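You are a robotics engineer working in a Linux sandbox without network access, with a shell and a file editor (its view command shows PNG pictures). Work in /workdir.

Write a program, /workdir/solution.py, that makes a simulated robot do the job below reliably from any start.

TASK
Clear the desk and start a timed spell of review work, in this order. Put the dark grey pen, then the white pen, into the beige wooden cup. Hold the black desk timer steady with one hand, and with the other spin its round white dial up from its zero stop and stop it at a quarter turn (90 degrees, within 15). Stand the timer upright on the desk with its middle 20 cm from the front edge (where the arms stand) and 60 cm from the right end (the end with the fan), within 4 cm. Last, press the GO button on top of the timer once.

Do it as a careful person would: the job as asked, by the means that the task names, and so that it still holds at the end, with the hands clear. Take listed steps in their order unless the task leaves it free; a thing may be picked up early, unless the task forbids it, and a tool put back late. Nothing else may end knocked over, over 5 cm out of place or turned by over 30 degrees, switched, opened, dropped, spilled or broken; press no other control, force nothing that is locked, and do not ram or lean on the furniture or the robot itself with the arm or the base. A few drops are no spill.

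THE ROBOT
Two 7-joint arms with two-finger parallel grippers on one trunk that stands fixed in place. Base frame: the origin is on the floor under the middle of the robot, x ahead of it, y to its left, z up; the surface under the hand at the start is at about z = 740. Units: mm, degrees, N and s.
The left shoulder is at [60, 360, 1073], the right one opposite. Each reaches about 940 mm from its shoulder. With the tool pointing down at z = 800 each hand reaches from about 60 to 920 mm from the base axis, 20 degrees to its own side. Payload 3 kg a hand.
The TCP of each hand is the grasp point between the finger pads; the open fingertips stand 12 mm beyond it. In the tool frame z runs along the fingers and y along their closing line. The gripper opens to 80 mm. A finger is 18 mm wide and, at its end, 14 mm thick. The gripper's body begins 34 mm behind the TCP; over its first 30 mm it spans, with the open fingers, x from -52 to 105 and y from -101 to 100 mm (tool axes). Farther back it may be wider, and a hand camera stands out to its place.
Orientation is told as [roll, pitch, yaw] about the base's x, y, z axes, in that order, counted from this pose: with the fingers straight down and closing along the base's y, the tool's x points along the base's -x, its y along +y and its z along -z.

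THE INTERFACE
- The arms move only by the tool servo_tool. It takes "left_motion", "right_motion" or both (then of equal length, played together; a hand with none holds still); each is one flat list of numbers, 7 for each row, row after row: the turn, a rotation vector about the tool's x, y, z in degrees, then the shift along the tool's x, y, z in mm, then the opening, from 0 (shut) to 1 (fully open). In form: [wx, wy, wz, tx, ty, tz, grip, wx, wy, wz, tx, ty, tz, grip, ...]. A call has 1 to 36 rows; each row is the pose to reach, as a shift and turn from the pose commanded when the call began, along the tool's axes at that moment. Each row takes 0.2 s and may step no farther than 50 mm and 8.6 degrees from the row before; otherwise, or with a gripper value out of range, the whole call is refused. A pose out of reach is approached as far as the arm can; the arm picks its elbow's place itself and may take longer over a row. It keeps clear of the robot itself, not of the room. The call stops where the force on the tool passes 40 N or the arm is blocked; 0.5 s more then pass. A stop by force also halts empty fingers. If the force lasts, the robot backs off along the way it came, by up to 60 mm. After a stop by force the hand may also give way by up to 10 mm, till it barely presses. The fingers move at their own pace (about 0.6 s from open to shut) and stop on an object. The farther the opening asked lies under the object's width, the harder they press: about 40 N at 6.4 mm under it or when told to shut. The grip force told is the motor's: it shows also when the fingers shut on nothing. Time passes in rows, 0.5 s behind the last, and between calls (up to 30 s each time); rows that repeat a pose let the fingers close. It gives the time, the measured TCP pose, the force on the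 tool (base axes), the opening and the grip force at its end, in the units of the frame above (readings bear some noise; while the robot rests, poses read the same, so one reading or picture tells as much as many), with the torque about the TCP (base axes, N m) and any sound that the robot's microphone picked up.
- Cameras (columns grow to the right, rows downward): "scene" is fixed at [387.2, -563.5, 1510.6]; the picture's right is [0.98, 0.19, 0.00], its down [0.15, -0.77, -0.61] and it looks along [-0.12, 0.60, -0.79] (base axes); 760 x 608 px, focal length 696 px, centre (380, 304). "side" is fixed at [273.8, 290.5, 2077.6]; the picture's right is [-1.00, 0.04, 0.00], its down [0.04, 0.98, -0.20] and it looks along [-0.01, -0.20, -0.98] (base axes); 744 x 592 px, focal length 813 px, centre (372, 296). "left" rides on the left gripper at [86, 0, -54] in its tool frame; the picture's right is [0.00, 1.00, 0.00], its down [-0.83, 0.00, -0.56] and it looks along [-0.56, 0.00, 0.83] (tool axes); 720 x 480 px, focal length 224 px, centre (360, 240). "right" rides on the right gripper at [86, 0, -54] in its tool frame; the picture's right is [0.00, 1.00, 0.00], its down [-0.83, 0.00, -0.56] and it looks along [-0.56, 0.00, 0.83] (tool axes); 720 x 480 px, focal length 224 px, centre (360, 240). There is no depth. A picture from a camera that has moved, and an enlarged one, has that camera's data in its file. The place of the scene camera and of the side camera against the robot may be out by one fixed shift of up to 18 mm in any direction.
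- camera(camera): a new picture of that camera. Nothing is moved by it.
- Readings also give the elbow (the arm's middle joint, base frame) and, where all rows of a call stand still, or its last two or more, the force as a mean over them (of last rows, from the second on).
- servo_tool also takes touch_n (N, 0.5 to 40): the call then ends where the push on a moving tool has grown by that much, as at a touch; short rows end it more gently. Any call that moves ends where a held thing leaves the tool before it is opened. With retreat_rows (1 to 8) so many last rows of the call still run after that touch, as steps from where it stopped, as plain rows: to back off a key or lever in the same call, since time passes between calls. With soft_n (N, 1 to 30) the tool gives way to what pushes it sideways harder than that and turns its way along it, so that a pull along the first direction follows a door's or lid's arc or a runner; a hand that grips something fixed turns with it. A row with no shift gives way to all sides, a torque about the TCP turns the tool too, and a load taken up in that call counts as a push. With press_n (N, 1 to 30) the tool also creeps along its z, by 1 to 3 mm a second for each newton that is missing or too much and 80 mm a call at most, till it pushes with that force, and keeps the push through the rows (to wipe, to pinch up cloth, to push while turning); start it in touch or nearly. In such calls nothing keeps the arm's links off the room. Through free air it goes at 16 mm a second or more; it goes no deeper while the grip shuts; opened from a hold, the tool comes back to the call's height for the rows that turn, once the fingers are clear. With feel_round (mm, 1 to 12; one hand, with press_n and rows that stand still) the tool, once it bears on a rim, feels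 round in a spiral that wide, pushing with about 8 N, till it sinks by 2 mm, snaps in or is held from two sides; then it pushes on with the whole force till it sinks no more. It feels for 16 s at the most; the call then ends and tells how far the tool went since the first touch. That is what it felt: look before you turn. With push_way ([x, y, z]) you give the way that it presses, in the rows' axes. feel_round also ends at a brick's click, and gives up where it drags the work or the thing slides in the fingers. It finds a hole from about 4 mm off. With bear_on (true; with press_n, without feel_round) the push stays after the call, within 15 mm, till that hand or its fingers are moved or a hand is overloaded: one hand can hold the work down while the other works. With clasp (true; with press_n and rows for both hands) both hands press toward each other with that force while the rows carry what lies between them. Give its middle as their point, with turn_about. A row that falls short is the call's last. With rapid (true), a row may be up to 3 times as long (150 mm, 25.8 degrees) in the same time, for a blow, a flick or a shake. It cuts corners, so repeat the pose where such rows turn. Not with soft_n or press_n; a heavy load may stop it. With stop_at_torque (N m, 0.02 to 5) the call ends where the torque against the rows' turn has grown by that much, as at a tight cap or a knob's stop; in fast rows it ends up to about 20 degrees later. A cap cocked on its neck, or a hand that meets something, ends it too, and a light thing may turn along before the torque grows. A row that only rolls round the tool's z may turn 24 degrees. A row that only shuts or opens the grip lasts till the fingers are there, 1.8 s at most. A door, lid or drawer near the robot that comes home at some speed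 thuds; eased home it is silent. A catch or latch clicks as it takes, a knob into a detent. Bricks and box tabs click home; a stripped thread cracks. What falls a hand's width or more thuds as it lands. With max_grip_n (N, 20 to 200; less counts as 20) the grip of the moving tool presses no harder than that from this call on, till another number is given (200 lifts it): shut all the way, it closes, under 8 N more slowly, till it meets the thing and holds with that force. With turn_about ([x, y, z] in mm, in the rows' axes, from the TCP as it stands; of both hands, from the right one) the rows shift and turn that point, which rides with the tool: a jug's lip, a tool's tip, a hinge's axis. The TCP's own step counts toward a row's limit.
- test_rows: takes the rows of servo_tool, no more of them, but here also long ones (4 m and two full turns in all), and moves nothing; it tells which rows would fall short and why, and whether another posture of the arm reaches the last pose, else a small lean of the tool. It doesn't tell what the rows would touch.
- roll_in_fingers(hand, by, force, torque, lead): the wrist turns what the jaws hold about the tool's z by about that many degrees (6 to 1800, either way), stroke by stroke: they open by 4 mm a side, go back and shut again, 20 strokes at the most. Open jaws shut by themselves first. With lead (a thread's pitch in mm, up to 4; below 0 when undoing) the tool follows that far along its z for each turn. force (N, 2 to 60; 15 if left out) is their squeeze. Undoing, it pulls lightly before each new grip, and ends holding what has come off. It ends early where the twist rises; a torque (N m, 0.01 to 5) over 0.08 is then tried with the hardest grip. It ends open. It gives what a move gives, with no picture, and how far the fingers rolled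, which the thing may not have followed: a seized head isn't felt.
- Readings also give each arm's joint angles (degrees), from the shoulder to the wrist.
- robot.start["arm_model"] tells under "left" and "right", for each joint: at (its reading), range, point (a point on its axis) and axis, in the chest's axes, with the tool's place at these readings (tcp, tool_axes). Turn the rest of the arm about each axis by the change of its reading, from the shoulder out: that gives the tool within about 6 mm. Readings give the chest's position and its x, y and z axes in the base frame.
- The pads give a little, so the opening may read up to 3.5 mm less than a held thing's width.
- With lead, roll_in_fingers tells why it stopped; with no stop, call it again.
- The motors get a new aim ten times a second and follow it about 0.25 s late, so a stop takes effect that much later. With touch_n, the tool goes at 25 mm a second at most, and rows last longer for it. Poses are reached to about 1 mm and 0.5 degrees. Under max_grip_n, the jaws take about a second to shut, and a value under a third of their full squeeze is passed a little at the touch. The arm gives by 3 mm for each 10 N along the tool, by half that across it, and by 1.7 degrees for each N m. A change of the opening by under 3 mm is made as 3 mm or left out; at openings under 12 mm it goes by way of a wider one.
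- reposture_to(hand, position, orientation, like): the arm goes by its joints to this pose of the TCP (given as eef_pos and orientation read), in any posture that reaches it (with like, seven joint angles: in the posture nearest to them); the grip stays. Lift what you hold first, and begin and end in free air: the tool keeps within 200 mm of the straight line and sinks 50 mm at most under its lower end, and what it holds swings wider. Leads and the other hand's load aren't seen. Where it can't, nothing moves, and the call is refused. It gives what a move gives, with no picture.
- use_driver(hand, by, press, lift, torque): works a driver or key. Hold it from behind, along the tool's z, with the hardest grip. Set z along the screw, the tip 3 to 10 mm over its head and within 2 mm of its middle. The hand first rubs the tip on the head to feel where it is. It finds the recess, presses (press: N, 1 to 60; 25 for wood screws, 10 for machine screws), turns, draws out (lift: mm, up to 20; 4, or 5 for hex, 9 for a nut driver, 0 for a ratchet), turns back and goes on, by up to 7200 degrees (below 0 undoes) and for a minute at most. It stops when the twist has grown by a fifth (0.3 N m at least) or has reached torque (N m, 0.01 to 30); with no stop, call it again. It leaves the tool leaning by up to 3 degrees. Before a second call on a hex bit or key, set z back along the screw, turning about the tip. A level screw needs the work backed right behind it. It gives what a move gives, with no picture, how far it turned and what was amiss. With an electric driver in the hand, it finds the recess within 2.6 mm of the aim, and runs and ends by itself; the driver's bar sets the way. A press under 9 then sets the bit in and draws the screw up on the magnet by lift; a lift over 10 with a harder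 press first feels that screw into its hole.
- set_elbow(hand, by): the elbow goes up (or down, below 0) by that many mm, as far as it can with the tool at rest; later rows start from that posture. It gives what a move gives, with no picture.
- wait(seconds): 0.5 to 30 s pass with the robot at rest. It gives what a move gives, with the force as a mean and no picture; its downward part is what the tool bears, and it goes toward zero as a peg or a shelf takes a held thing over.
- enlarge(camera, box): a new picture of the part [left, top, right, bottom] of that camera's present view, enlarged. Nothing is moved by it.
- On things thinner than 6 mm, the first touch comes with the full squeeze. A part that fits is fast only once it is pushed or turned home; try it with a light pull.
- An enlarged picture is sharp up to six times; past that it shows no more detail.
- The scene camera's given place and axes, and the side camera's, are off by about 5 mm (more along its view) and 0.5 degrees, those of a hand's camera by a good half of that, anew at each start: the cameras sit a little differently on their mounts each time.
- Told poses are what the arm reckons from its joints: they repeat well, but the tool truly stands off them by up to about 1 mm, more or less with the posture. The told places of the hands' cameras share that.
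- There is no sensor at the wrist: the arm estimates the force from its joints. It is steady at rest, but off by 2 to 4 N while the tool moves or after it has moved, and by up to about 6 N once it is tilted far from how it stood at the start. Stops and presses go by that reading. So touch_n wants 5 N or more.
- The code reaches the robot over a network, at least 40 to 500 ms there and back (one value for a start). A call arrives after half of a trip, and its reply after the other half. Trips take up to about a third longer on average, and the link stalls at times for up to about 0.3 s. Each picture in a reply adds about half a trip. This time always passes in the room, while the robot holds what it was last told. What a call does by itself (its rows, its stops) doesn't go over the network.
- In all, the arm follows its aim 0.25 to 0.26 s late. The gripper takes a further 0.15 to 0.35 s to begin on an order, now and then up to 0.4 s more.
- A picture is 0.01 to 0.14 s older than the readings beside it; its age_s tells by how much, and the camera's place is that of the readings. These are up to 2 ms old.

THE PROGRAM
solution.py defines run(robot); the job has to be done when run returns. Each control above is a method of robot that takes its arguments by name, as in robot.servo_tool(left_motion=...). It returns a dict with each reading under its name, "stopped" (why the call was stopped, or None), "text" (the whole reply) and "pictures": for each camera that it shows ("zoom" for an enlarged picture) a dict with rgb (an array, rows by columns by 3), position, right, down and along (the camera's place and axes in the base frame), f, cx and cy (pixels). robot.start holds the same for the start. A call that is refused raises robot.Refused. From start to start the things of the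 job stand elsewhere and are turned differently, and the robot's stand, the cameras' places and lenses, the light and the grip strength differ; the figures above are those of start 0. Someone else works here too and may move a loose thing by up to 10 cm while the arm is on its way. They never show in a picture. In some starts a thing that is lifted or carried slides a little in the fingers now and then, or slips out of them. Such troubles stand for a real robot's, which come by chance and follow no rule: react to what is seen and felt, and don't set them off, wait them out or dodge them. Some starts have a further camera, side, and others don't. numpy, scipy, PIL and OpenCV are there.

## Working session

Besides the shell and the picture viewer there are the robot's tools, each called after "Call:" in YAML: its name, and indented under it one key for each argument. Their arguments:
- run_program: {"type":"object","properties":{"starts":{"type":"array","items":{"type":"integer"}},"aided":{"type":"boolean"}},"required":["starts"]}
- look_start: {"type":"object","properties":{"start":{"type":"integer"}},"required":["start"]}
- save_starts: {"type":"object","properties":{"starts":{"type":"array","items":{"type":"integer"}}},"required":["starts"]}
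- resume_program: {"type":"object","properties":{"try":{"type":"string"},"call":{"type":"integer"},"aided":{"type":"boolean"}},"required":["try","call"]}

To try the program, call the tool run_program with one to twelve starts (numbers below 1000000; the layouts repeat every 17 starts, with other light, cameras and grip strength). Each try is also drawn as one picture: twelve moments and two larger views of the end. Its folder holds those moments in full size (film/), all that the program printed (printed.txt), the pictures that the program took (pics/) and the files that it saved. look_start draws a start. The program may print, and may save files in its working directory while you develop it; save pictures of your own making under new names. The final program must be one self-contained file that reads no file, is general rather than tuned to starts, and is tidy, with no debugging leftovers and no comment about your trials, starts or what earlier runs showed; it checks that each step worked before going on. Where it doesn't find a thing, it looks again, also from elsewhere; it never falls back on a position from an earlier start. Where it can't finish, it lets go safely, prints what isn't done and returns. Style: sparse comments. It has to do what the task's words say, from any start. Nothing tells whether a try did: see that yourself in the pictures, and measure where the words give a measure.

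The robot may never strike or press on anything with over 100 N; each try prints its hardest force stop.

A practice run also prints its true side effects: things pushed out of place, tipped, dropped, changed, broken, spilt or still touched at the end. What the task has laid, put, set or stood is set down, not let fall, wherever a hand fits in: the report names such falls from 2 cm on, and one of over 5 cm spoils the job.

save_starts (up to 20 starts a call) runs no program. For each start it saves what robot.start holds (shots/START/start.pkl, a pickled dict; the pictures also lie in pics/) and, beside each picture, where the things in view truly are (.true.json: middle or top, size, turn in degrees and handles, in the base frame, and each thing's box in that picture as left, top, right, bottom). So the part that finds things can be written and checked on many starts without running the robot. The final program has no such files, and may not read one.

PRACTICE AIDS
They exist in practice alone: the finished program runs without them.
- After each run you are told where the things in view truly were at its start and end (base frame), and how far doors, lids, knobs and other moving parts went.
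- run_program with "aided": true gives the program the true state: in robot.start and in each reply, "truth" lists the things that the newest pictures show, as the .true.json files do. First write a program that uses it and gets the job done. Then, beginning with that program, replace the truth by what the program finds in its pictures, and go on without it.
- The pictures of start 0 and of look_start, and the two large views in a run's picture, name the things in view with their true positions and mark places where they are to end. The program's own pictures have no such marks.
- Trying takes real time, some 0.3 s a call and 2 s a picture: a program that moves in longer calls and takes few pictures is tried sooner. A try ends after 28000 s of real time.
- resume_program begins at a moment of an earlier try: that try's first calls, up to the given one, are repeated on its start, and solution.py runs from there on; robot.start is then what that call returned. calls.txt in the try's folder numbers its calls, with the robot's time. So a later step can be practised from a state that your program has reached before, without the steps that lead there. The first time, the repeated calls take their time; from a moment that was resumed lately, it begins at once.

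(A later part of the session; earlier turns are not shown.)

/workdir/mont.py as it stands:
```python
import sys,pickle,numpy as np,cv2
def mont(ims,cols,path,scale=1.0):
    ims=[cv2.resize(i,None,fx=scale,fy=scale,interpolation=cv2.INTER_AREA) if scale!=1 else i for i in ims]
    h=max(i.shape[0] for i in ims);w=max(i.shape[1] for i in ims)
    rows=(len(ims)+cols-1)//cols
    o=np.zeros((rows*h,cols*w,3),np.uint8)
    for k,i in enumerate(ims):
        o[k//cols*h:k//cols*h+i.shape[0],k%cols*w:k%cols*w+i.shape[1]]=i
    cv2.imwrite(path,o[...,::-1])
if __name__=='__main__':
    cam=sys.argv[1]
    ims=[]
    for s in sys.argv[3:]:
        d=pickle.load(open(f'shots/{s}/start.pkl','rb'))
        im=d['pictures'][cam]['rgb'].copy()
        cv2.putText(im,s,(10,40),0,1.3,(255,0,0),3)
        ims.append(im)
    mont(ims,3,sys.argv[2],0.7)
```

View /workdir/v/m1.png

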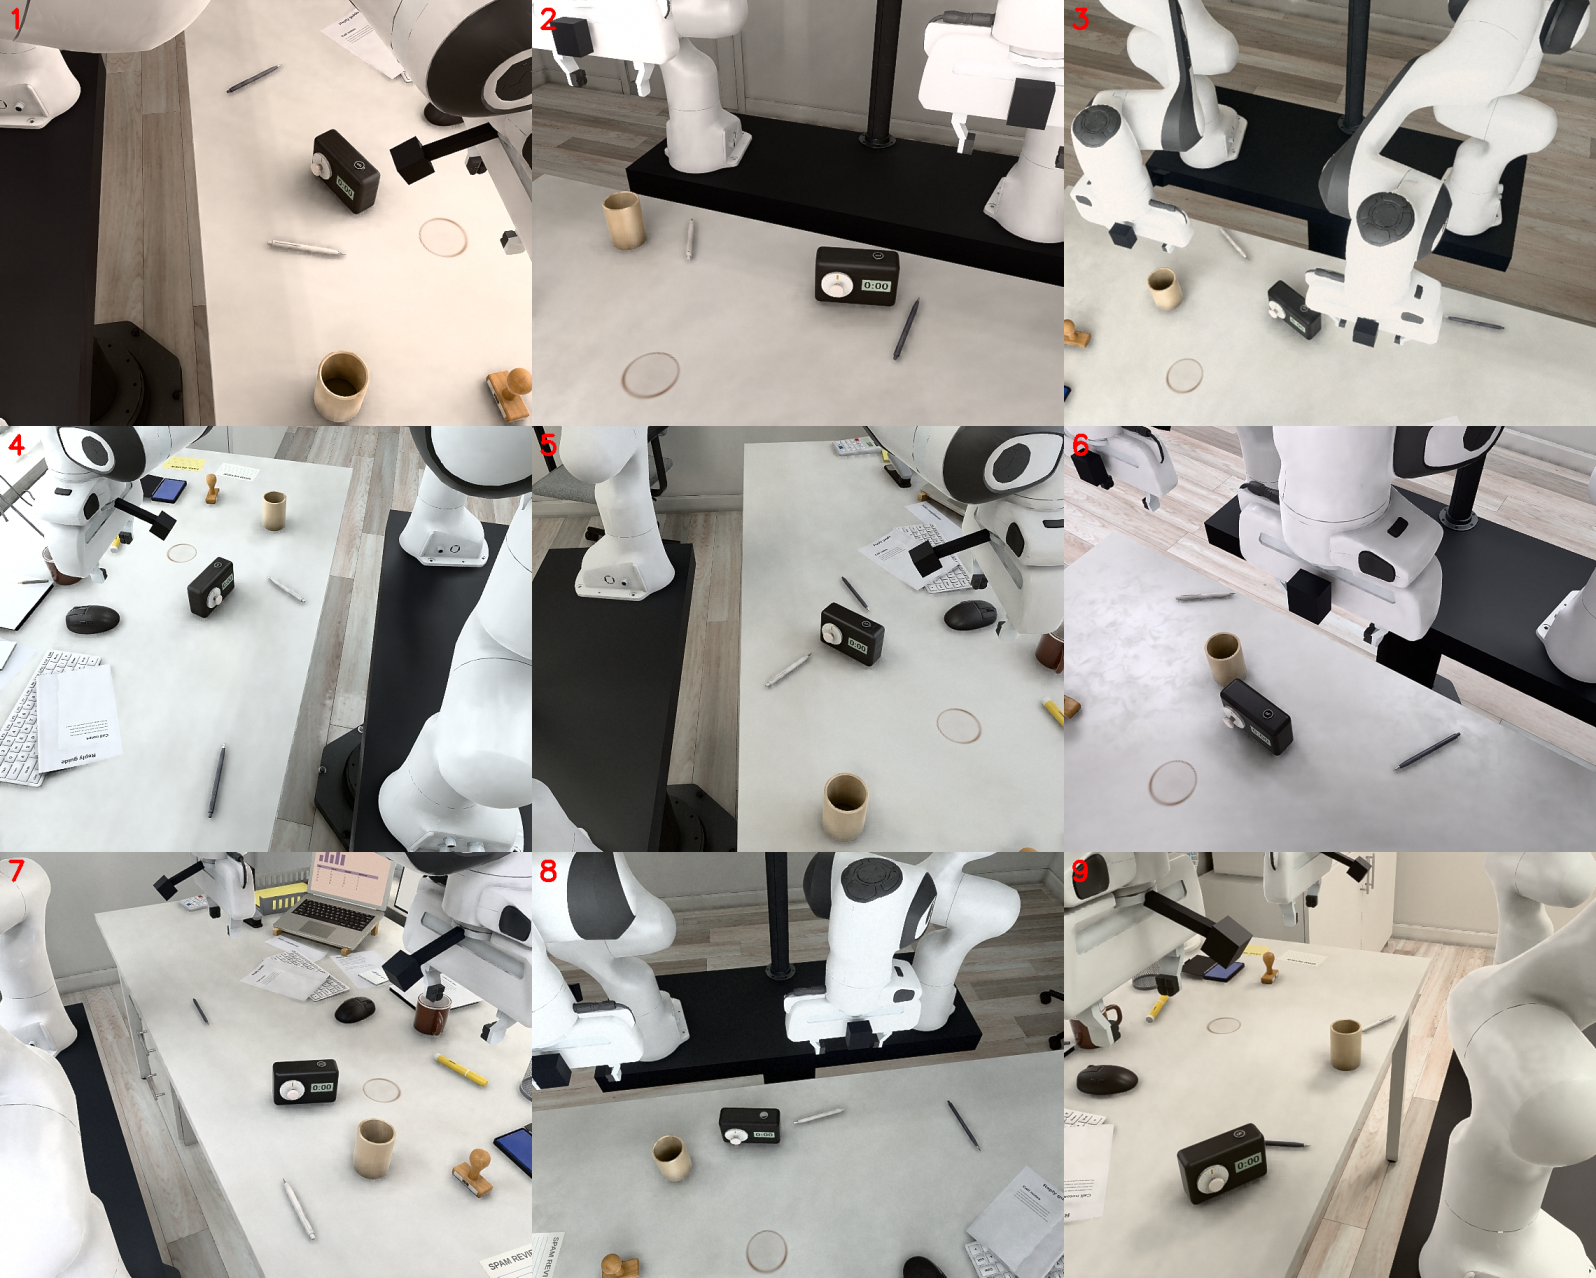

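```bash
cd /workdir && python3 mont.py scene v/m2.png 10 11 12 13 14 15 16 0 && python3 mont.py side v/m3.png 1 2 3 4 5 6 7 8 9 && python3 - <<'E'
import pickle,cv2,numpy as np
d=pickle.load(open('shots/2/start.pkl','rb'))
im=d['pictures']['scene']['rgb'][330:460,380:560]
cv2.imwrite('v/z.png',cv2.resize(im,None,fx=6,fy=6,interpolation=cv2.INTER_CUBIC)[...,::-1])
E
```

```text
(no output)
```

View /workdir/v/m2.png

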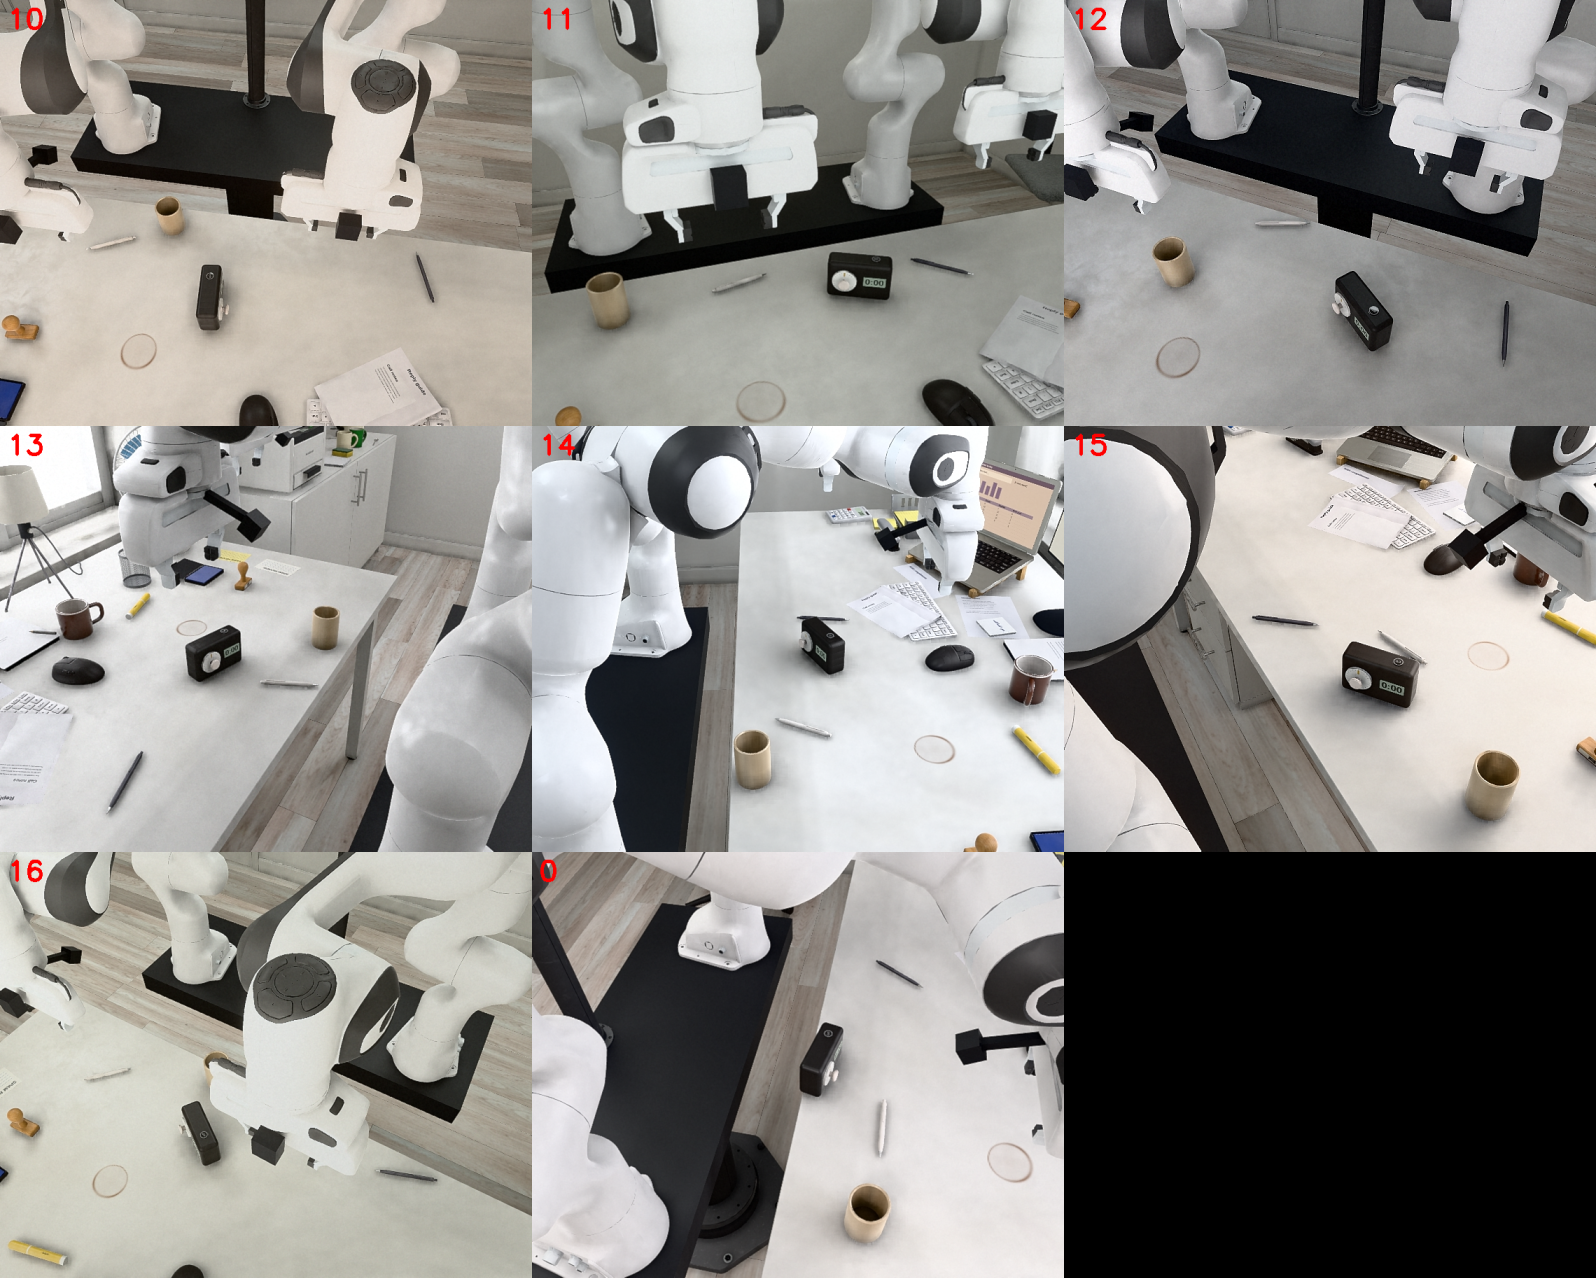

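View /workdir/v/z.png

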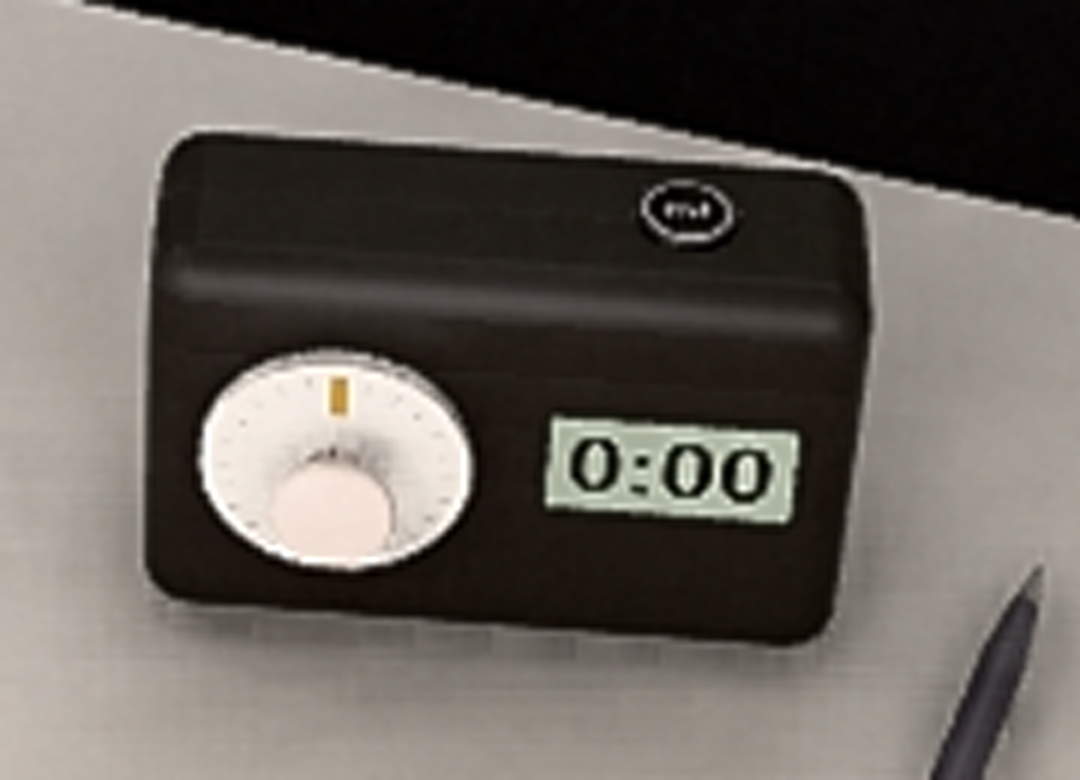

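```bash
cd /workdir && python3 - <<'E'
import pickle,numpy as np
np.set_printoptions(precision=3,suppress=True)
for s in range(17):
    d=pickle.load(open(f'shots/{s}/start.pkl','rb'))
    for h in('left','right'):
        p=d['pictures'][h]
        print(s,h,p['position']-d[h+'_eef_pos'],p['right'],p['along'],p['f'],p['rgb'].shape,d[h+'_joint angles'],d['arm_model'][h]['point'][0])
    p=d['pictures']['side'];print('   side',p['position'],p['along'],p['f'],p['rgb'].shape, d['pictures']['scene']['rgb'].shape)
E
python3 mont.py left v/m4.png 1 2 3 4 5 6 7 8 9 10 11 12
```

```text
0 left [-86.7  -1.1  54.2] [-0.001  1.     0.   ] [ 0.561  0.001 -0.828] 223.6 (480, 720, 3) [11.2, -12.5, 7.3, 130.8, 1.8, 61.6, 17.5] [60.0, 360.0, 0.0]
0 right [-85.3   0.6  54.1] [-0.001  1.     0.001] [ 0.562  0.001 -0.827] 223.6 (480, 720, 3) [10.5, 0.1, 4.4, 119.8, 0.0, 60.1, 14.9] [60.0, -360.0, 0.0]
   side [ 273.8  290.5 2077.6] [-0.008 -0.195 -0.981] 813.3 (592, 744, 3) (608, 760, 3)
1 left [-87.2   1.2  54.3] [ 0.001  1.    -0.   ] [ 0.563 -0.001 -0.827] 223.6 (480, 720, 3) [6.5, 4.0, 3.1, 109.4, -0.3, 66.6, 9.8] [60.0, 360.0, 0.0]
1 right [-86.6  -0.9  54.4] [ 0.002  1.    -0.001] [ 0.564 -0.002 -0.826] 223.6 (480, 720, 3) [6.2, 5.6, 5.0, 110.5, -0.5, 63.9, 11.4] [60.0, -360.0, 0.0]
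   side [ 437.  -222.5 2093.5] [-0.028  0.19  -0.981] 794.0 (592, 744, 3) (608, 760, 3)
2 left [-85.    1.4  54.4] [-0.004  1.    -0.003] [ 0.562 -0.    -0.827] 223.6 (480, 720, 3) [5.2, -23.7, 7.3, 143.0, 3.6, 60.6, 10.5] [60.0, 360.0, 0.0]
2 right [-87.5   0.   54.2] [0.002 1.    0.   ] [ 0.562 -0.001 -0.827] 223.6 (480, 720, 3) [10.4, -18.8, 8.5, 136.0, 3.1, 62.7, 17.0] [60.0, -360.0, 0.0]
   side [  21.4 -109.3 1680.1] [ 0.374  0.078 -0.924] 736.1 (592, 744, 3) (608, 760, 3)
3 left [-87.8  -0.5  54.4] [ 0.     1.    -0.002] [ 0.562 -0.001 -0.827] 223.6 (480, 720, 3) [7.4, 3.9, 4.3, 111.4, -0.3, 64.8, 11.8] [60.0, 360.0, 0.0]
3 right [-85.2  -0.6  54.4] [ 0.     1.    -0.001] [ 0.561 -0.001 -0.828] 223.6 (480, 720, 3) [13.3, -2.3, 5.2, 124.8, 0.2, 57.6, 18.3] [60.0, -360.0, 0.0]
   side [ 444.1  157.9 2163.7] [-0.095 -0.105 -0.99 ] 813.3 (592, 744, 3) (608, 760, 3)
4 left [-85.5  -1.   54.4] [0.001 1.    0.   ] [ 0.562 -0.    -0.827] 223.6 (480, 720, 3) [10.1, 3.1, 5.5, 118.1, -0.3, 58.8, 15.7] [60.0, 360.0, 0.0]
4 right [-86.    1.1  54.2] [-0.  1.  0.] [ 0.563  0.    -0.827] 223.6 (480, 720, 3) [8.9, -11.9, 7.0, 124.8, 1.5, 67.0, 15.1] [60.0, -360.0, 0.0]
   side [ 145.8  101.9 1797.5] [ 0.27  -0.061 -0.961] 798.1 (592, 744, 3) (608, 760, 3)
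5 left [-87.7   0.8  54.1] [0.002 1.    0.001] [ 0.563 -0.001 -0.827] 223.6 (480, 720, 3) [8.7, -0.6, 3.2, 112.3, 0.0, 68.3, 11.8] [60.0, 360.0, 0.0]
5 right [-86.   -0.9  54. ] [0.001 1.    0.   ] [ 0.563 -0.    -0.826] 223.6 (480, 720, 3) [12.0, 6.1, 5.4, 110.5, -0.7, 63.4, 17.8] [60.0, -360.0, 0.0]
   side [ 337.    55.9 1757.5] [ 0.082 -0.014 -0.997] 700.3 (592, 744, 3) (608, 760, 3)
6 left [-84.7  -0.7  54.1] [ 0.001  1.    -0.001] [ 0.563 -0.001 -0.826] 223.6 (480, 720, 3) [25.7, -4.9, 4.9, 113.8, 0.5, 71.0, 30.4] [60.0, 360.0, 0.0]
6 right [-86.5   1.2  54. ] [0.002 1.    0.001] [ 0.562 -0.    -0.827] 223.6 (480, 720, 3) [0.1, -31.3, 4.7, 149.5, 2.8, 61.7, 2.8] [60.0, -360.0, 0.0]
   side [ 451.2 -183.3 1755.4] [-0.029  0.158 -0.987] 580.1 (592, 744, 3) (608, 760, 3)
7 left [-86.2  -1.3  54. ] [-0.001  1.    -0.001] [ 0.564 -0.001 -0.826] 223.6 (480, 720, 3) [35.5, -13.8, 6.5, 131.6, 1.7, 62.1, 40.9] [60.0, 360.0, 0.0]
7 right [-85.5   0.5  54.2] [-0.001  1.    -0.001] [ 0.563 -0.    -0.827] 223.6 (480, 720, 3) [-3.1, -15.4, -0.7, 128.1, -0.2, 67.4, -3.6] [60.0, -360.0, 0.0]
   side [ 652.3   -6.8 1776.6] [-0.314  0.016 -0.949] 737.6 (592, 744, 3) (608, 760, 3)
8 left [-84.3   0.8  54.2] [-0.     1.     0.002] [ 0.562  0.002 -0.827] 223.6 (480, 720, 3) [35.2, -13.2, 6.2, 135.8, 1.7, 57.4, 40.3] [60.0, 360.0, 0.0]
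8 right [-87.3   0.8  54.4] [0.001 1.    0.001] [ 0.561 -0.    -0.828] 223.6 (480, 720, 3) [1.6, -27.1, 0.8, 139.7, 0.4, 67.5, 2.3] [60.0, -360.0, 0.0]
   side [ 433.9 -107.2 2130. ] [-0.093  0.138 -0.986] 813.1 (592, 744, 3) (608, 760, 3)
9 left [-87.4   1.4  54.6] [0.    1.    0.001] [ 0.562  0.001 -0.827] 223.6 (480, 720, 3) [-22.0, -38.0, -0.8, 143.3, -0.5, 74.8, -22.5] [60.0, 360.0, 0.0]
9 right [-86.4  -1.   54.1] [0.001 1.    0.003] [ 0.564  0.002 -0.826] 223.6 (480, 720, 3) [43.5, -3.6, 5.2, 120.7, 0.4, 62.8, 48.6] [60.0, -360.0, 0.0]
   side [ 279.8 -235.  2148. ] [ 0.038  0.257 -0.966] 813.3 (592, 744, 3) (608, 760, 3)
10 left [-85.7   1.9  54.4] [ 0.001  1.    -0.001] [ 0.563 -0.001 -0.826] 223.6 (480, 720, 3) [7.4, -13.6, 5.2, 132.0, 1.4, 61.5, 11.8] [60.0, 360.0, 0.0]
10 right [-87.1  -0.1  54.3] [ 0.001  1.    -0.   ] [ 0.561 -0.001 -0.828] 223.6 (480, 720, 3) [10.9, 3.2, 4.6, 108.3, -0.3, 68.6, 15.6] [60.0, -360.0, 0.0]
   side [  48.3  105.5 1763.6] [ 0.45  -0.086 -0.889] 657.8 (592, 744, 3) (608, 760, 3)
11 left [-85.1   1.7  54.3] [-0.001  1.    -0.002] [ 0.562 -0.001 -0.827] 223.6 (480, 720, 3) [2.6, -8.4, 3.6, 129.2, 0.7, 59.2, 5.8] [60.0, 360.0, 0.0]
11 right [-87.4   0.1  54.2] [-0.     1.    -0.001] [ 0.563 -0.001 -0.827] 223.6 (480, 720, 3) [16.0, 13.1, 4.0, 100.3, -1.0, 66.7, 20.3] [60.0, -360.0, 0.0]
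   side [ 297.2  -25.2 1789.4] [ 0.021  0.099 -0.995] 523.4 (592, 744, 3) (608, 760, 3)
12 left [-86.7  -1.5  54.2] [ 0.001  1.    -0.   ] [ 0.563 -0.001 -0.826] 223.6 (480, 720, 3) [4.2, -33.9, 3.6, 148.1, 2.2, 65.7, 6.3] [60.0, 360.0, 0.0]
12 right [-85.2   0.3  53.7] [0.002 1.    0.001] [ 0.565 -0.    -0.825] 223.6 (480, 720, 3) [16.9, 5.6, 5.3, 116.2, -0.6, 58.1, 22.6] [60.0, -360.0, 0.0]
   side [ 584.6  170.8 2097.6] [-0.22  -0.028 -0.975] 813.3 (592, 744, 3) (608, 760, 3)
13 left [-86.9  -0.9  54. ] [-0.001  1.    -0.001] [ 0.564 -0.001 -0.826] 223.6 (480, 720, 3) [4.4, -34.2, 4.3, 143.4, 2.6, 70.6, 7.0] [60.0, 360.0, 0.0]
13 right [-85.4   0.1  54.1] [-0.  1. -0.] [ 0.562 -0.    -0.827] 223.6 (480, 720, 3) [7.7, 7.0, 4.9, 103.8, -0.6, 69.2, 12.8] [60.0, -360.0, 0.0]
   side [ 250.5 -150.8 1763.8] [ 0.189  0.311 -0.931] 715.8 (592, 744, 3) (608, 760, 3)
14 left [-87.3   0.8  54.1] [-0.002  1.     0.   ] [ 0.563  0.001 -0.827] 223.6 (480, 720, 3) [0.5, -29.7, -1.9, 140.8, -1.0, 68.8, -0.7] [60.0, 360.0, 0.0]
14 right [-86.1  -0.8  54.1] [ 0.  1. -0.] [ 0.562 -0.    -0.827] 223.6 (480, 720, 3) [30.1, 20.2, 5.1, 92.0, -1.9, 67.9, 35.6] [60.0, -360.0, 0.0]
   side [  82.2  -20.1 1689.5] [ 0.322  0.193 -0.927] 661.9 (592, 744, 3) (608, 760, 3)
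15 left [-85.6   1.6  54.3] [0. 1. 0.] [ 0.56   0.    -0.828] 223.6 (480, 720, 3) [13.4, 15.8, 5.0, 88.1, -1.4, 76.2, 18.6] [60.0, 360.0, 0.0]
15 right [-87.2   0.   54.2] [ 0.001  1.    -0.001] [ 0.561 -0.001 -0.828] 223.6 (480, 720, 3) [7.8, -10.1, 5.3, 125.3, 1.0, 64.8, 12.6] [60.0, -360.0, 0.0]
   side [ 457.9   -0.5 1772. ] [-0.123 -0.036 -0.992] 759.2 (592, 744, 3) (608, 760, 3)
16 left [-85.6   1.1  54.5] [0.001 1.    0.001] [ 0.561  0.    -0.828] 223.6 (480, 720, 3) [7.3, 4.3, 3.8, 103.4, -0.4, 72.3, 11.1] [60.0, 360.0, 0.0]
16 right [-86.9  -0.3  54.2] [ 0.     1.    -0.001] [ 0.562 -0.001 -0.827] 223.6 (480, 720, 3) [6.9, 0.1, 4.9, 115.4, 0.0, 64.6, 11.7] [60.0, -360.0, 0.0]
   side [ 327.  -209.9 2183. ] [ 0.043  0.191 -0.981] 813.3 (592, 744, 3) (608, 760, 3)
```

View /workdir/v/m4.png

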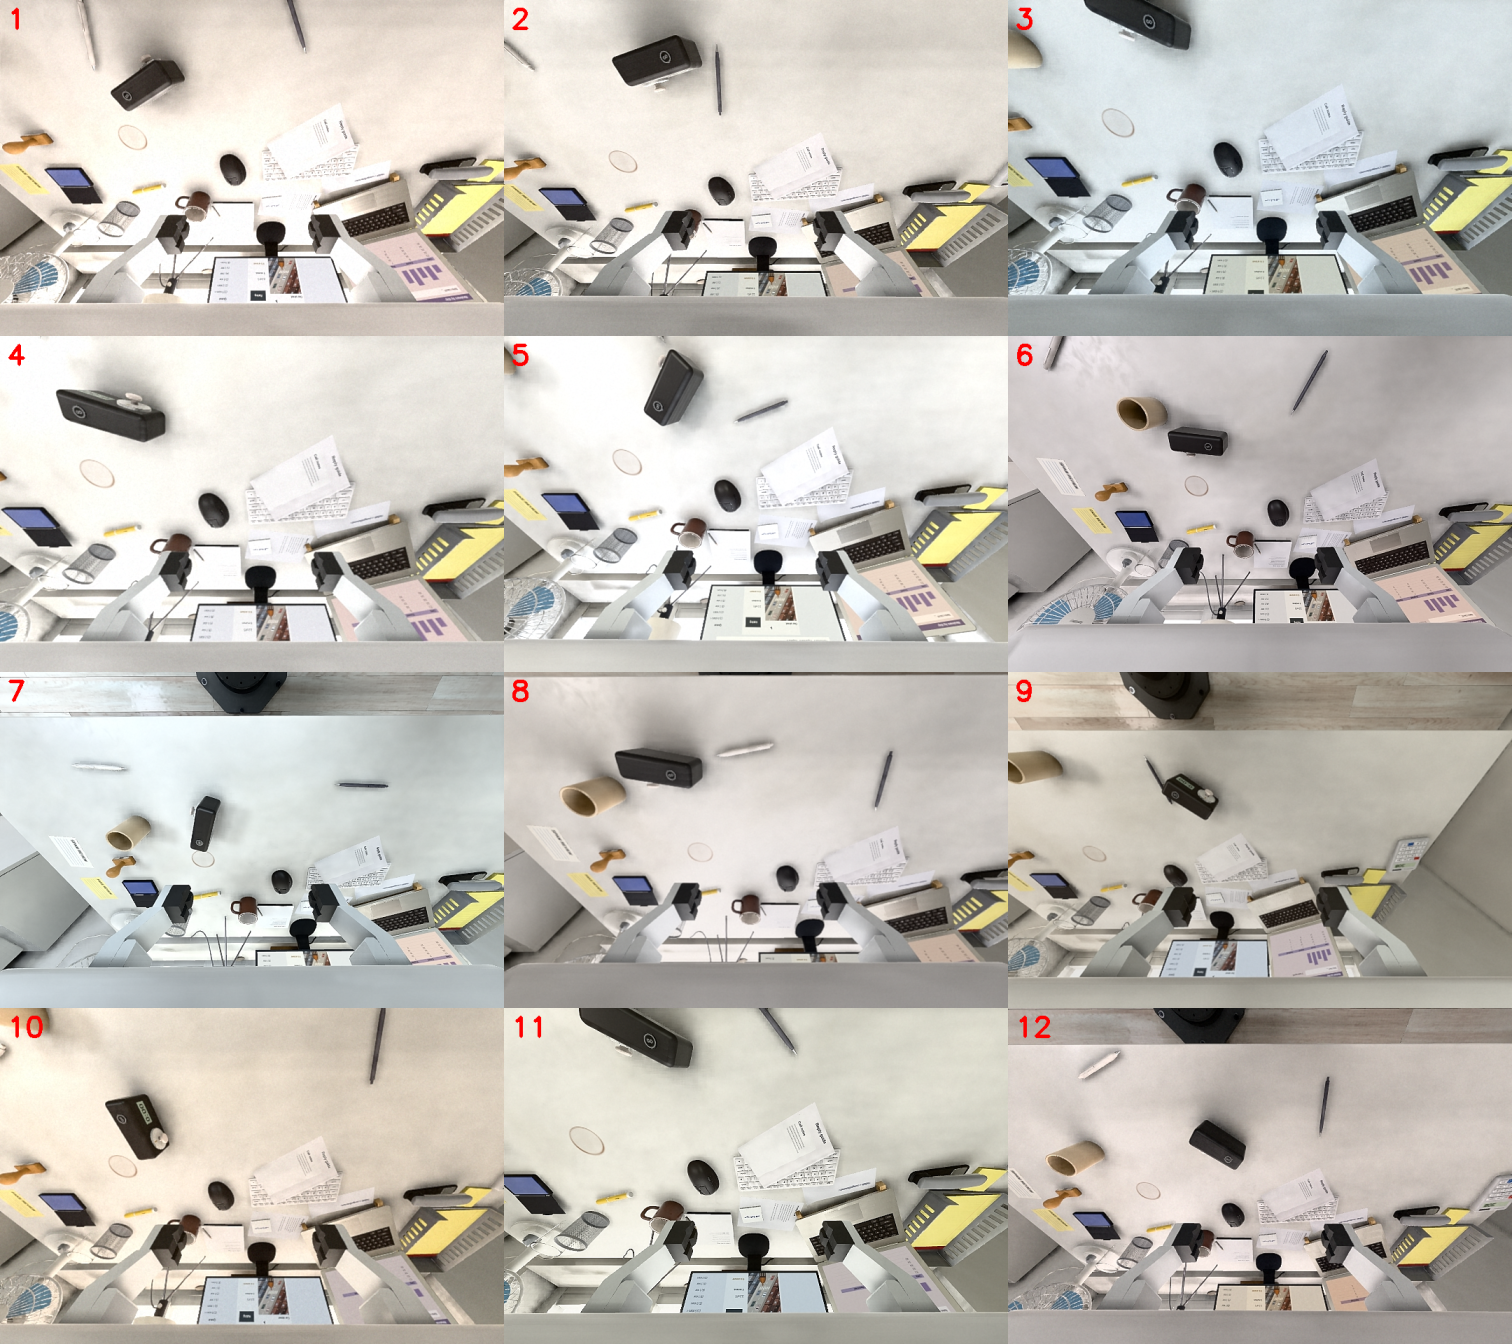

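```bash
mkdir -p /workdir/dev && cd /workdir/dev && cat > lib0.py <<'E'
import numpy as np, cv2, pickle
from scipy.spatial.transform import Rotation as Rot
np.set_printoptions(precision=2, suppress=True, linewidth=160)
DOWN = np.diag([-1., 1., -1.])
UP = np.array([0., 0., 1.])
def unit(v):
    v = np.asarray(v, float); return v / np.linalg.norm(v)
def rot(axis, deg):
    return Rot.from_rotvec(unit(axis) * np.radians(deg)).as_matrix()
def rotvec(R):
    return Rot.from_matrix(R).as_rotvec(degrees=True)
def frame(z, x):
    z = unit(z); x = unit(np.asarray(x, float) - z * np.dot(x, z))
    return np.column_stack([x, np.cross(z, x), z])
class Bot:
    def __init__(s, robot):
        s.r = robot; s.last = dict(robot.start); s.grip = {h: min(1, robot.start[h + '_finger_gap'] / 80) for h in ('left', 'right')}
        s.n = 0
    def note(s, o):
        s.last.update(o); return o
    def pose(s, h):
        return np.array(s.last[h + '_eef_pos'], float), Rot.from_euler('xyz', s.last[h + '_orientation'], degrees=True).as_matrix() @ DOWN
    def move(s, h, p=None, R=None, grip=None, mm=40, deg=8, hold=0, **kw):
        p0, R0 = s.pose(h)
        p = p0 if p is None else np.asarray(p, float); R = R0 if R is None else R
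        if grip is not None: s.grip[h] = grip
        w = rotvec(R0.T @ R); t = R0.T @ (p - p0)
        n = max(1, int(np.ceil(max(np.linalg.norm(w) / deg, np.linalg.norm(t) / mm))))
        if n + hold > 36:
            s.move(h, (p + p0) / 2, R0 @ Rot.from_rotvec(w / 2, degrees=True).as_matrix(), None, mm, deg, 0, **kw)
            return s.move(h, p, R, None, mm, deg, hold, **kw)
        rows = []
        for k in list(range(1, n + 1)) + [n] * hold:
            rows += [*(w * k / n), *(t * k / n), s.grip[h]]
        o = s.note(s.r.servo_tool(**{h + '_motion': [float(x) for x in rows]}, **kw))
        p1, R1 = s.pose(h)
        print(h, 'err', p1 - p, rotvec(R.T @ R1), 'F', o[h + '_force'], 'T', o[h+'_ft_torque'], 'gap', o[h + '_finger_gap'], o[h + '_finger_force'], 'q', o[h + '_joint angles'], o['stopped'], 'pics', list(o.get('pictures', {})), 't', o['clock'])
        return o
    def pic(s, cam, name, box=None):
        o = s.r.camera(camera=cam) if box is None else s.r.enlarge(camera=cam, box=box)
        pic = o['pictures'][cam if box is None else 'zoom']
        d = dict(pic); d['state'] = {k: v for k, v in s.last.items() if k not in ('pictures', 'text', 'arm_model')}
        d['truth'] = o.get('truth')
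        pickle.dump(d, open(name + '.pkl', 'wb'))
        cv2.imwrite(name + '.png', pic['rgb'][..., ::-1])
        return o
E
cat > e1.py <<'E'
def run(robot):
    b = Bot(robot)
    o = b.move('left', [330, 250, 1150], DOWN); print(o['text']); print(o.keys())
    b.move('right', [330, -280, 1150], DOWN)
    o = b.pic('left', 'sl'); print(o['text']); print(o.keys())
    b.pic('right', 'sr')
    o = b.pic('right', 'srz', [120, 0, 600, 320]); print(o['text']); print({k: v if k != 'rgb' else v.shape for k, v in o['pictures']['zoom'].items()})
    b.move('left', [500, 150, 1000], DOWN)
    cam = rot([1, 0, 0], 56) @ rot([0, 0, 1], 90) @ DOWN
    b.move('right', [500, -200, 1080], cam)
    b.pic('right', 'h0')
    b.pic('right', 'h0z', [240, 60, 480, 300])
    b.move('left', [500, 150, 1000], rot([0, 0, 1], -90) @ DOWN)
    b.pic('right', 'h1z', [240, 60, 480, 300])
    b.move('left', [500, 150, 1000], rot([0, 0, 1], -90) @ DOWN, grip=0)
    b.pic('right', 'h2z', [300, 180, 420, 300])
    o = robot.test_rows(left_motion=[0, 0, 0, -900, 0, 0, 1]); print(o)
    o = robot.test_rows(left_motion=[0, 0, 0, -50, 0, 0, 1, 0, 0, 170, 0, 0, 0, 1]); print(o)
    o = robot.test_rows(left_motion=[0, 0, 0, -50, 0, 0, 1]); print(o)
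E
cat lib0.py e1.py > ../solution.py
```

```text
(no output)
```

Call:
run_program:
  starts: [0]
  aided: true

```text
start 0: the program ran to its end; ended at 16 s after 16 calls; force stops 0; side effects: none; picture: runs/002_start0/film.png
truly, at the start (base frame, mm): pen middle [450.0, 327.0, 744.0], turned 147.0 degrees; wooden pen cup middle [432.0, -277.0, 782.0], turned 150.0 degrees; pen middle [446.0, -96.0, 745.0], turned 91.0 degrees; desk timer middle [316.0, 10.0, 782.0], turned 78.0 degrees; timer dial middle [338.0, -23.0, 784.0], turned to 0.0 degrees (shut 0.0, open 300.0); desk front strip top [420.0, 250.0, 740.0], turned -90.0 degrees; timer start button middle [322.0, 39.0, 823.0], slid to -0.0 (shut 0.0, open 2.0); rubber stamp middle [670.0, -380.0, 779.0], turned -85.0 degrees; right arrow key middle [724.0, 260.0, 746.0], slid to -0.0 (shut 0.0, open 1.0); right shift key middle [743.0, 261.0, 747.0], slid to -0.0 (shut 0.0, open 1.0); up arrow key middle [741.0, 283.0, 747.0], slid to -0.0 (shut 0.0, open 1.0); ink pad middle [804.0, -380.0, 746.0], turned -90.0 degrees; note sheet middle [702.0, 369.0, 749.0], its own corners [[685.0, 261.0, 743.0], [803.0, 326.0, 752.0], [719.0, 477.0, 752.0], [602.0, 411.0, 741.0]], 100% lying open; highlighter middle [855.0, -140.0, 749.0], turned -75.0 degrees; booklet middle [693.0, 382.0, 747.0], its own corners [[689.0, 256.0, 743.0], [696.0, 260.0, 745.0], [584.0, 438.0, 740.0], [578.0, 434.0, 740.0]], 52% lying open; enter key middle [762.0, 268.0, 748.0], slid to -0.0 (shut 0.0, open 1.0)
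truly, at the end (base frame, mm): pen middle [450.0, 327.0, 744.0], turned 147.0 degrees; wooden pen cup middle [432.0, -277.0, 782.0], turned 150.0 degrees; pen middle [446.0, -96.0, 745.0], turned 91.0 degrees; desk timer middle [316.0, 10.0, 782.0], turned 78.0 degrees; timer dial middle [338.0, -23.0, 784.0], turned to 0.0 degrees (shut 0.0, open 300.0); desk front strip top [420.0, 250.0, 740.0], turned -90.0 degrees; timer start button middle [322.0, 39.0, 823.0], slid to -0.0 (shut 0.0, open 2.0); right arrow key middle [724.0, 260.0, 746.0], slid to -0.0 (shut 0.0, open 1.0); down arrow key middle [722.0, 281.0, 746.0], slid to -0.0 (shut 0.0, open 1.0); right shift key middle [743.0, 261.0, 747.0], slid to -0.0 (shut 0.0, open 1.0); computer mouse middle [775.0, 156.0, 758.0], turned -77.0 degrees; up arrow key middle [741.0, 283.0, 747.0], slid to -0.0 (shut 0.0, open 1.0); left mouse button middle [805.0, 160.0, 771.0], slid to -0.0 (shut 0.0, open 1.0); enter key middle [762.0, 268.0, 748.0], slid to -0.0 (shut 0.0, open 1.0); quote key middle [759.0, 294.0, 748.0], slid to -0.0 (shut 0.0, open 1.0); note sheet middle [702.0, 369.0, 749.0], its own corners [[685.0, 261.0, 743.0], [803.0, 326.0, 752.0], [719.0, 477.0, 752.0], [602.0, 411.0, 741.0]], 100% lying open
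truly, parts that move: timer dial turns from 0 (shut) to 300 (open) degrees: 0 at the start, 0 to 0 on the way, 0 at the end; timer start button slides from 0 (shut) to 2 (open) mm: -0 at the start, -0 to -0 on the way, -0 at the end; right arrow key slides from 0 (shut) to 1 (open) mm: -0 at the start, -0 to -0 on the way, -0 at the end; right shift key slides from 0 (shut) to 1 (open) mm: -0 at the start, -0 to -0 on the way, -0 at the end; up arrow key slides from 0 (shut) to 1 (open) mm: -0 at the start, -0 to -0 on the way, -0 at the end; enter key slides from 0 (shut) to 1 (open) mm: -0 at the start, -0 to -0 on the way, -0 at the end; left mouse button slides from 0 (shut) to 1 (open) mm: -0 at the start, -0 to -0 on the way, -0 at the end; quote key slides from 0 (shut) to 1 (open) mm: -0 at the start, -0 to -0 on the way, -0 at the end
}, {'name': 'pen', 'centre': [446.0, -96.0, 745.0], 'size': [122.0, 10.0, 10.0], 'yaw': 91.0, 'tilt': 0, 'foot_top_z': [740.0, 750.0]}, {'name': 'desk timer', 'centre': [316.0, 10.0, 782.0], 'size': [125.0, 45.0, 83.0], 'yaw': 78.0, 'tilt': 0, 'foot_top_z': [740.0, 823.0]}, {'name': 'timer dial', 'centre': [338.0, -23.0, 784.0], 'handles': [[347.0, -26.0, 784.0]], 'moves': 'turns', 'axis': [-0.98, 0.21, 0.0], 'pivot': [333.0, -22.0, 784.0], 'now': 0.0, 'shut_open': [0.0, 300.0]}, {'name': 'desk front strip', 'top': [420.0, 250.0, 740.0], 'size': [1200.0, 240.0], 'yaw': -90.0}, {'name': 'timer start button', 'centre': [322.0, 39.0, 823.0], 'handles': [[322.0, 39.0, 825.0]], 'moves': 'slides', 'axis': [0.0, 0.0, -1.0], 'now': -0.0, 'shut_open': [0.0, 2.0]}, {'name': 'right arrow key', 'centre': [724.0, 260.0, 746.0], 'handles': [[724.0, 260.0, 747.0]], 'moves': 'slides', 'axis': [0.05, 0.01, -1.0], 'now': -0.0, 'shut_open': [0.0, 1.0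]}, {'name': 'right shift key', 'centre': [743.0, 261.0, 747.0], 'handles': [[743.0, 261.0, 748.0]], 'moves': 'slides', 'axis': [0.05, 0.01, -1.0], 'now': -0.0, 'shut_open': [0.0, 1.0]}, {'name': 'computer mouse', 'centre': [775.0, 156.0, 758.0], 'size': [74.0, 113.0, 36.0], 'yaw': -77.0, 'tilt': 0, 'foot_top_z': [740.0, 776.0]}, {'name': 'up arrow key', 'centre': [741.0, 283.0, 747.0], 'handles': [[741.0, 283.0, 748.0]], 'moves': 'slides', 'axis': [0.05, 0.01, -1.0], 'now': -0.0, 'shut_open': [0.0, 1.0]}, {'name': 'left mouse button', 'centre': [805.0, 160.0, 771.0], 'handles': [[811.0, 163.0, 772.0]], 'moves': 'slides', 'axis': [0.0, 0.0, -1.0], 'now': -0.0, 'shut_open': [0.0, 1.0]}, {'name': 'enter key', 'centre': [762.0, 268.0, 748.0], 'handles': [[762.0, 268.0, 749.0]], 'moves': 'slides', 'axis': [0.05, 0.01, -1.0], 'now': -0.0, 'shut_open': [0.0, 1.0]}, {'name': 'quote key', 'centre': [759.0, 294.0, 748.0], 'handles': [[759.0, 294.0, 749.0]], 'moves': 'slides', 'axis': [0.05, 0.01, -1.0], 'now': -0.0, 'shut_open': [0.0, 1.0]}, {'name': 'note sheet', 'centre': [702.0, 369.0, 749.0], 'corners': [[803.0, 326.0, 752.0], [719.0, 477.0, 752.0], [602.0, 411.0, 741.0], [685.0, 261.0, 743.0]], 'top_z': 754.0, 'own_corners': [[685.0, 261.0, 743.0], [803.0, 326.0, 752.0], [719.0, 477.0, 752.0], [602.0, 411.0, 741.0]], 'lies_open': 1.0}, {'name': 'right mouse button', 'centre': [810.0, 139.0, 763.0], 'handles': [[817.0, 139.0, 764.0]], 'moves': 'slides', 'axis': [0.0, 0.0, -1.0], 'now': -0.0, 'shut_open': [0.0, 1.0]}], 'pictures': {}}
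```

```bash
cd /workdir/runs/002_start0 && ls . pics film && cat calls.txt && sed -e "s/'truth': .*//" printed.txt | cut -c1-700 | grep -v -E '^(left_|right_|chest)'
```

```text
.:
calls.txt
film
film.png
h0.pkl
h0.png
h0z.pkl
h0z.png
h1z.pkl
h1z.png
h2z.pkl
h2z.png
pics
printed.txt
sl.pkl
sl.png
solution.py
sr.pkl
sr.png
srz.pkl
srz.png

film:
00_0s.png
01_0s.png
02_7s.png
03_7s.png
04_7s.png
05_7s.png
06_14s.png
07_14s.png
08_14s.png
09_14s.png
10_16s.png
11_16s.png

pics:
000_left.json
000_left.png
000_right.json
000_right.png
000_scene.json
000_scene.png
000_side.json
000_side.png
003_left.json
003_left.png
004_right.json
004_right.png
005_zoom.json
005_zoom.png
009_right.json
009_right.png
010_zoom.json
010_zoom.png
013_zoom.json
013_zoom.png
015_zoom.json
015_zoom.png
1 1.6 s servo_tool
2 3.9 s servo_tool
3 4.0 s camera
4 4.3 s camera
5 4.5 s enlarge
6 6.7 s servo_tool
7 9.9 s servo_tool
8 10.1 s camera
9 10.4 s enlarge
10 13.6 s servo_tool
11 13.8 s enlarge
12 15.2 s servo_tool
13 15.4 s enlarge
14 15.7 s test_rows
15 15.8 s test_rows
16 16.0 s test_rows
left err [ 0.1 -0.1 -0.6] [ 0.1 -0.3  0. ] F [0.3, -0.9, 1.9] T [0.13, -0.02, -0.11] gap 80.0 0.1 q [13.8, -50.6, 6.2, 149.8, 4.9, 80.4, 16.9] None pics [] t 1.6
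clock: 1.6
left joints allow a turn about the tool's z of: [290.0, -160.0]
dict_keys(['stopped', 'text', 'clock', 'left_eef_pos', 'left_orientation', 'left_force', 'left_ft_torque', 'left_finger_gap', 'left_finger_force', 'left_joint angles', 'left_elbow', 'right_eef_pos', 'right_orientation', 'right_force', 'right_ft_torque', 'right_finger_gap', 'right_finger_force', 'right_joint angles', 'right_elbow', "left joints allow a turn about the tool's z of", 'chest position', 'chest axes', 'truth', 'pictures'])
right err [-0.7  0.2 -0.1] [ 0.  -0.2  0. ] F [0.3, 0.2, 0.2] T [0.02, 0.07, 0.06] gap 80.0 0.1 q [11.8, -52.4, 3.5, 150.7, 2.8, 81.4, 13.6] None pics [] t 3.9
taken
dict_keys(['stopped', 'text', 'taken', 'truth', 'pictures'])
1.50 times; it has an f, cx and cy of its own
{'position': array([ 244.1, -279.1, 1204.3]), 'right': array([-0.,  1.,  0.]), 'down': array([0.83, 0.  , 0.56]), 'along': array([ 0.56,  0.  , -0.83]), 'f': 335.4, 'cx': 360.0, 'cy': 360.0, 'age_s': 0.041, 'rgb': (480, 720, 3)}
left err [ 0.2  0.3 -0.3] [-0.1  0.2  0.1] F [-2.3, -0.7, 1.2] T [0.07, -0.25, 0.01] gap 80.0 0.2 q [11.8, -4.9, 13.6, 135.5, 1.5, 49.6, 24.3] None pics [] t 6.7
right err [-0.2  0.2 -0.5] [-0.48 -0.1  -0.06] F [0.4, 1.1, -1.1] T [0.2, 0.21, -0.11] gap 80.0 0.1 q [77.3, -40.5, -68.1, 144.1, 26.1, 44.0, -97.0] None pics [] t 9.9
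left err [ 0.5 -0.1  0.1] [0.2 0.  0.1] F [-0.4, -0.3, 1.3] T [0.03, -0.03, -0.01] gap 80.0 0.1 q [15.7, -4.9, 9.7, 135.5, 1.1, 49.6, -65.4] None pics [] t 13.6
left err [ 0.  -0.1  0. ] [-0.3  0.1  0. ] F [0.8, 0.2, 0.1] T [0.07, 0.1, -0.02] gap 0.0 30.8 q [15.7, -5.1, 9.8, 135.9, 0.8, 49.0, -65.0] None pics [] t 15.2
{'stopped': None, 'text': 'left hand would fall short: row 1 (row 1: the arm would meet the other arm; short by 581.0 mm and 0.0 degrees; no clear posture reaches the last pose from here)', 'left hand would fall short': 'row 1 (row 1: the arm would meet the other arm; short by 581.0 mm and 0.0 degrees; no clear posture reaches the last pose from here)', 
{'stopped': None, 'text': 'every row is in reach', 'every row is in reach': '', 
{'stopped': None, 'text': 'every row is in reach', 'every row is in reach': '', 
```

```bash
cd /workdir && python3 - <<'E'
from mont import mont
import cv2
r='runs/002_start0/'
mont([cv2.imread(r+n+'.png')[...,::-1] for n in ['sl','sr','h0','h0z','h1z','h2z']],2,'v/m.png')
E
```

```text
(no output)
```

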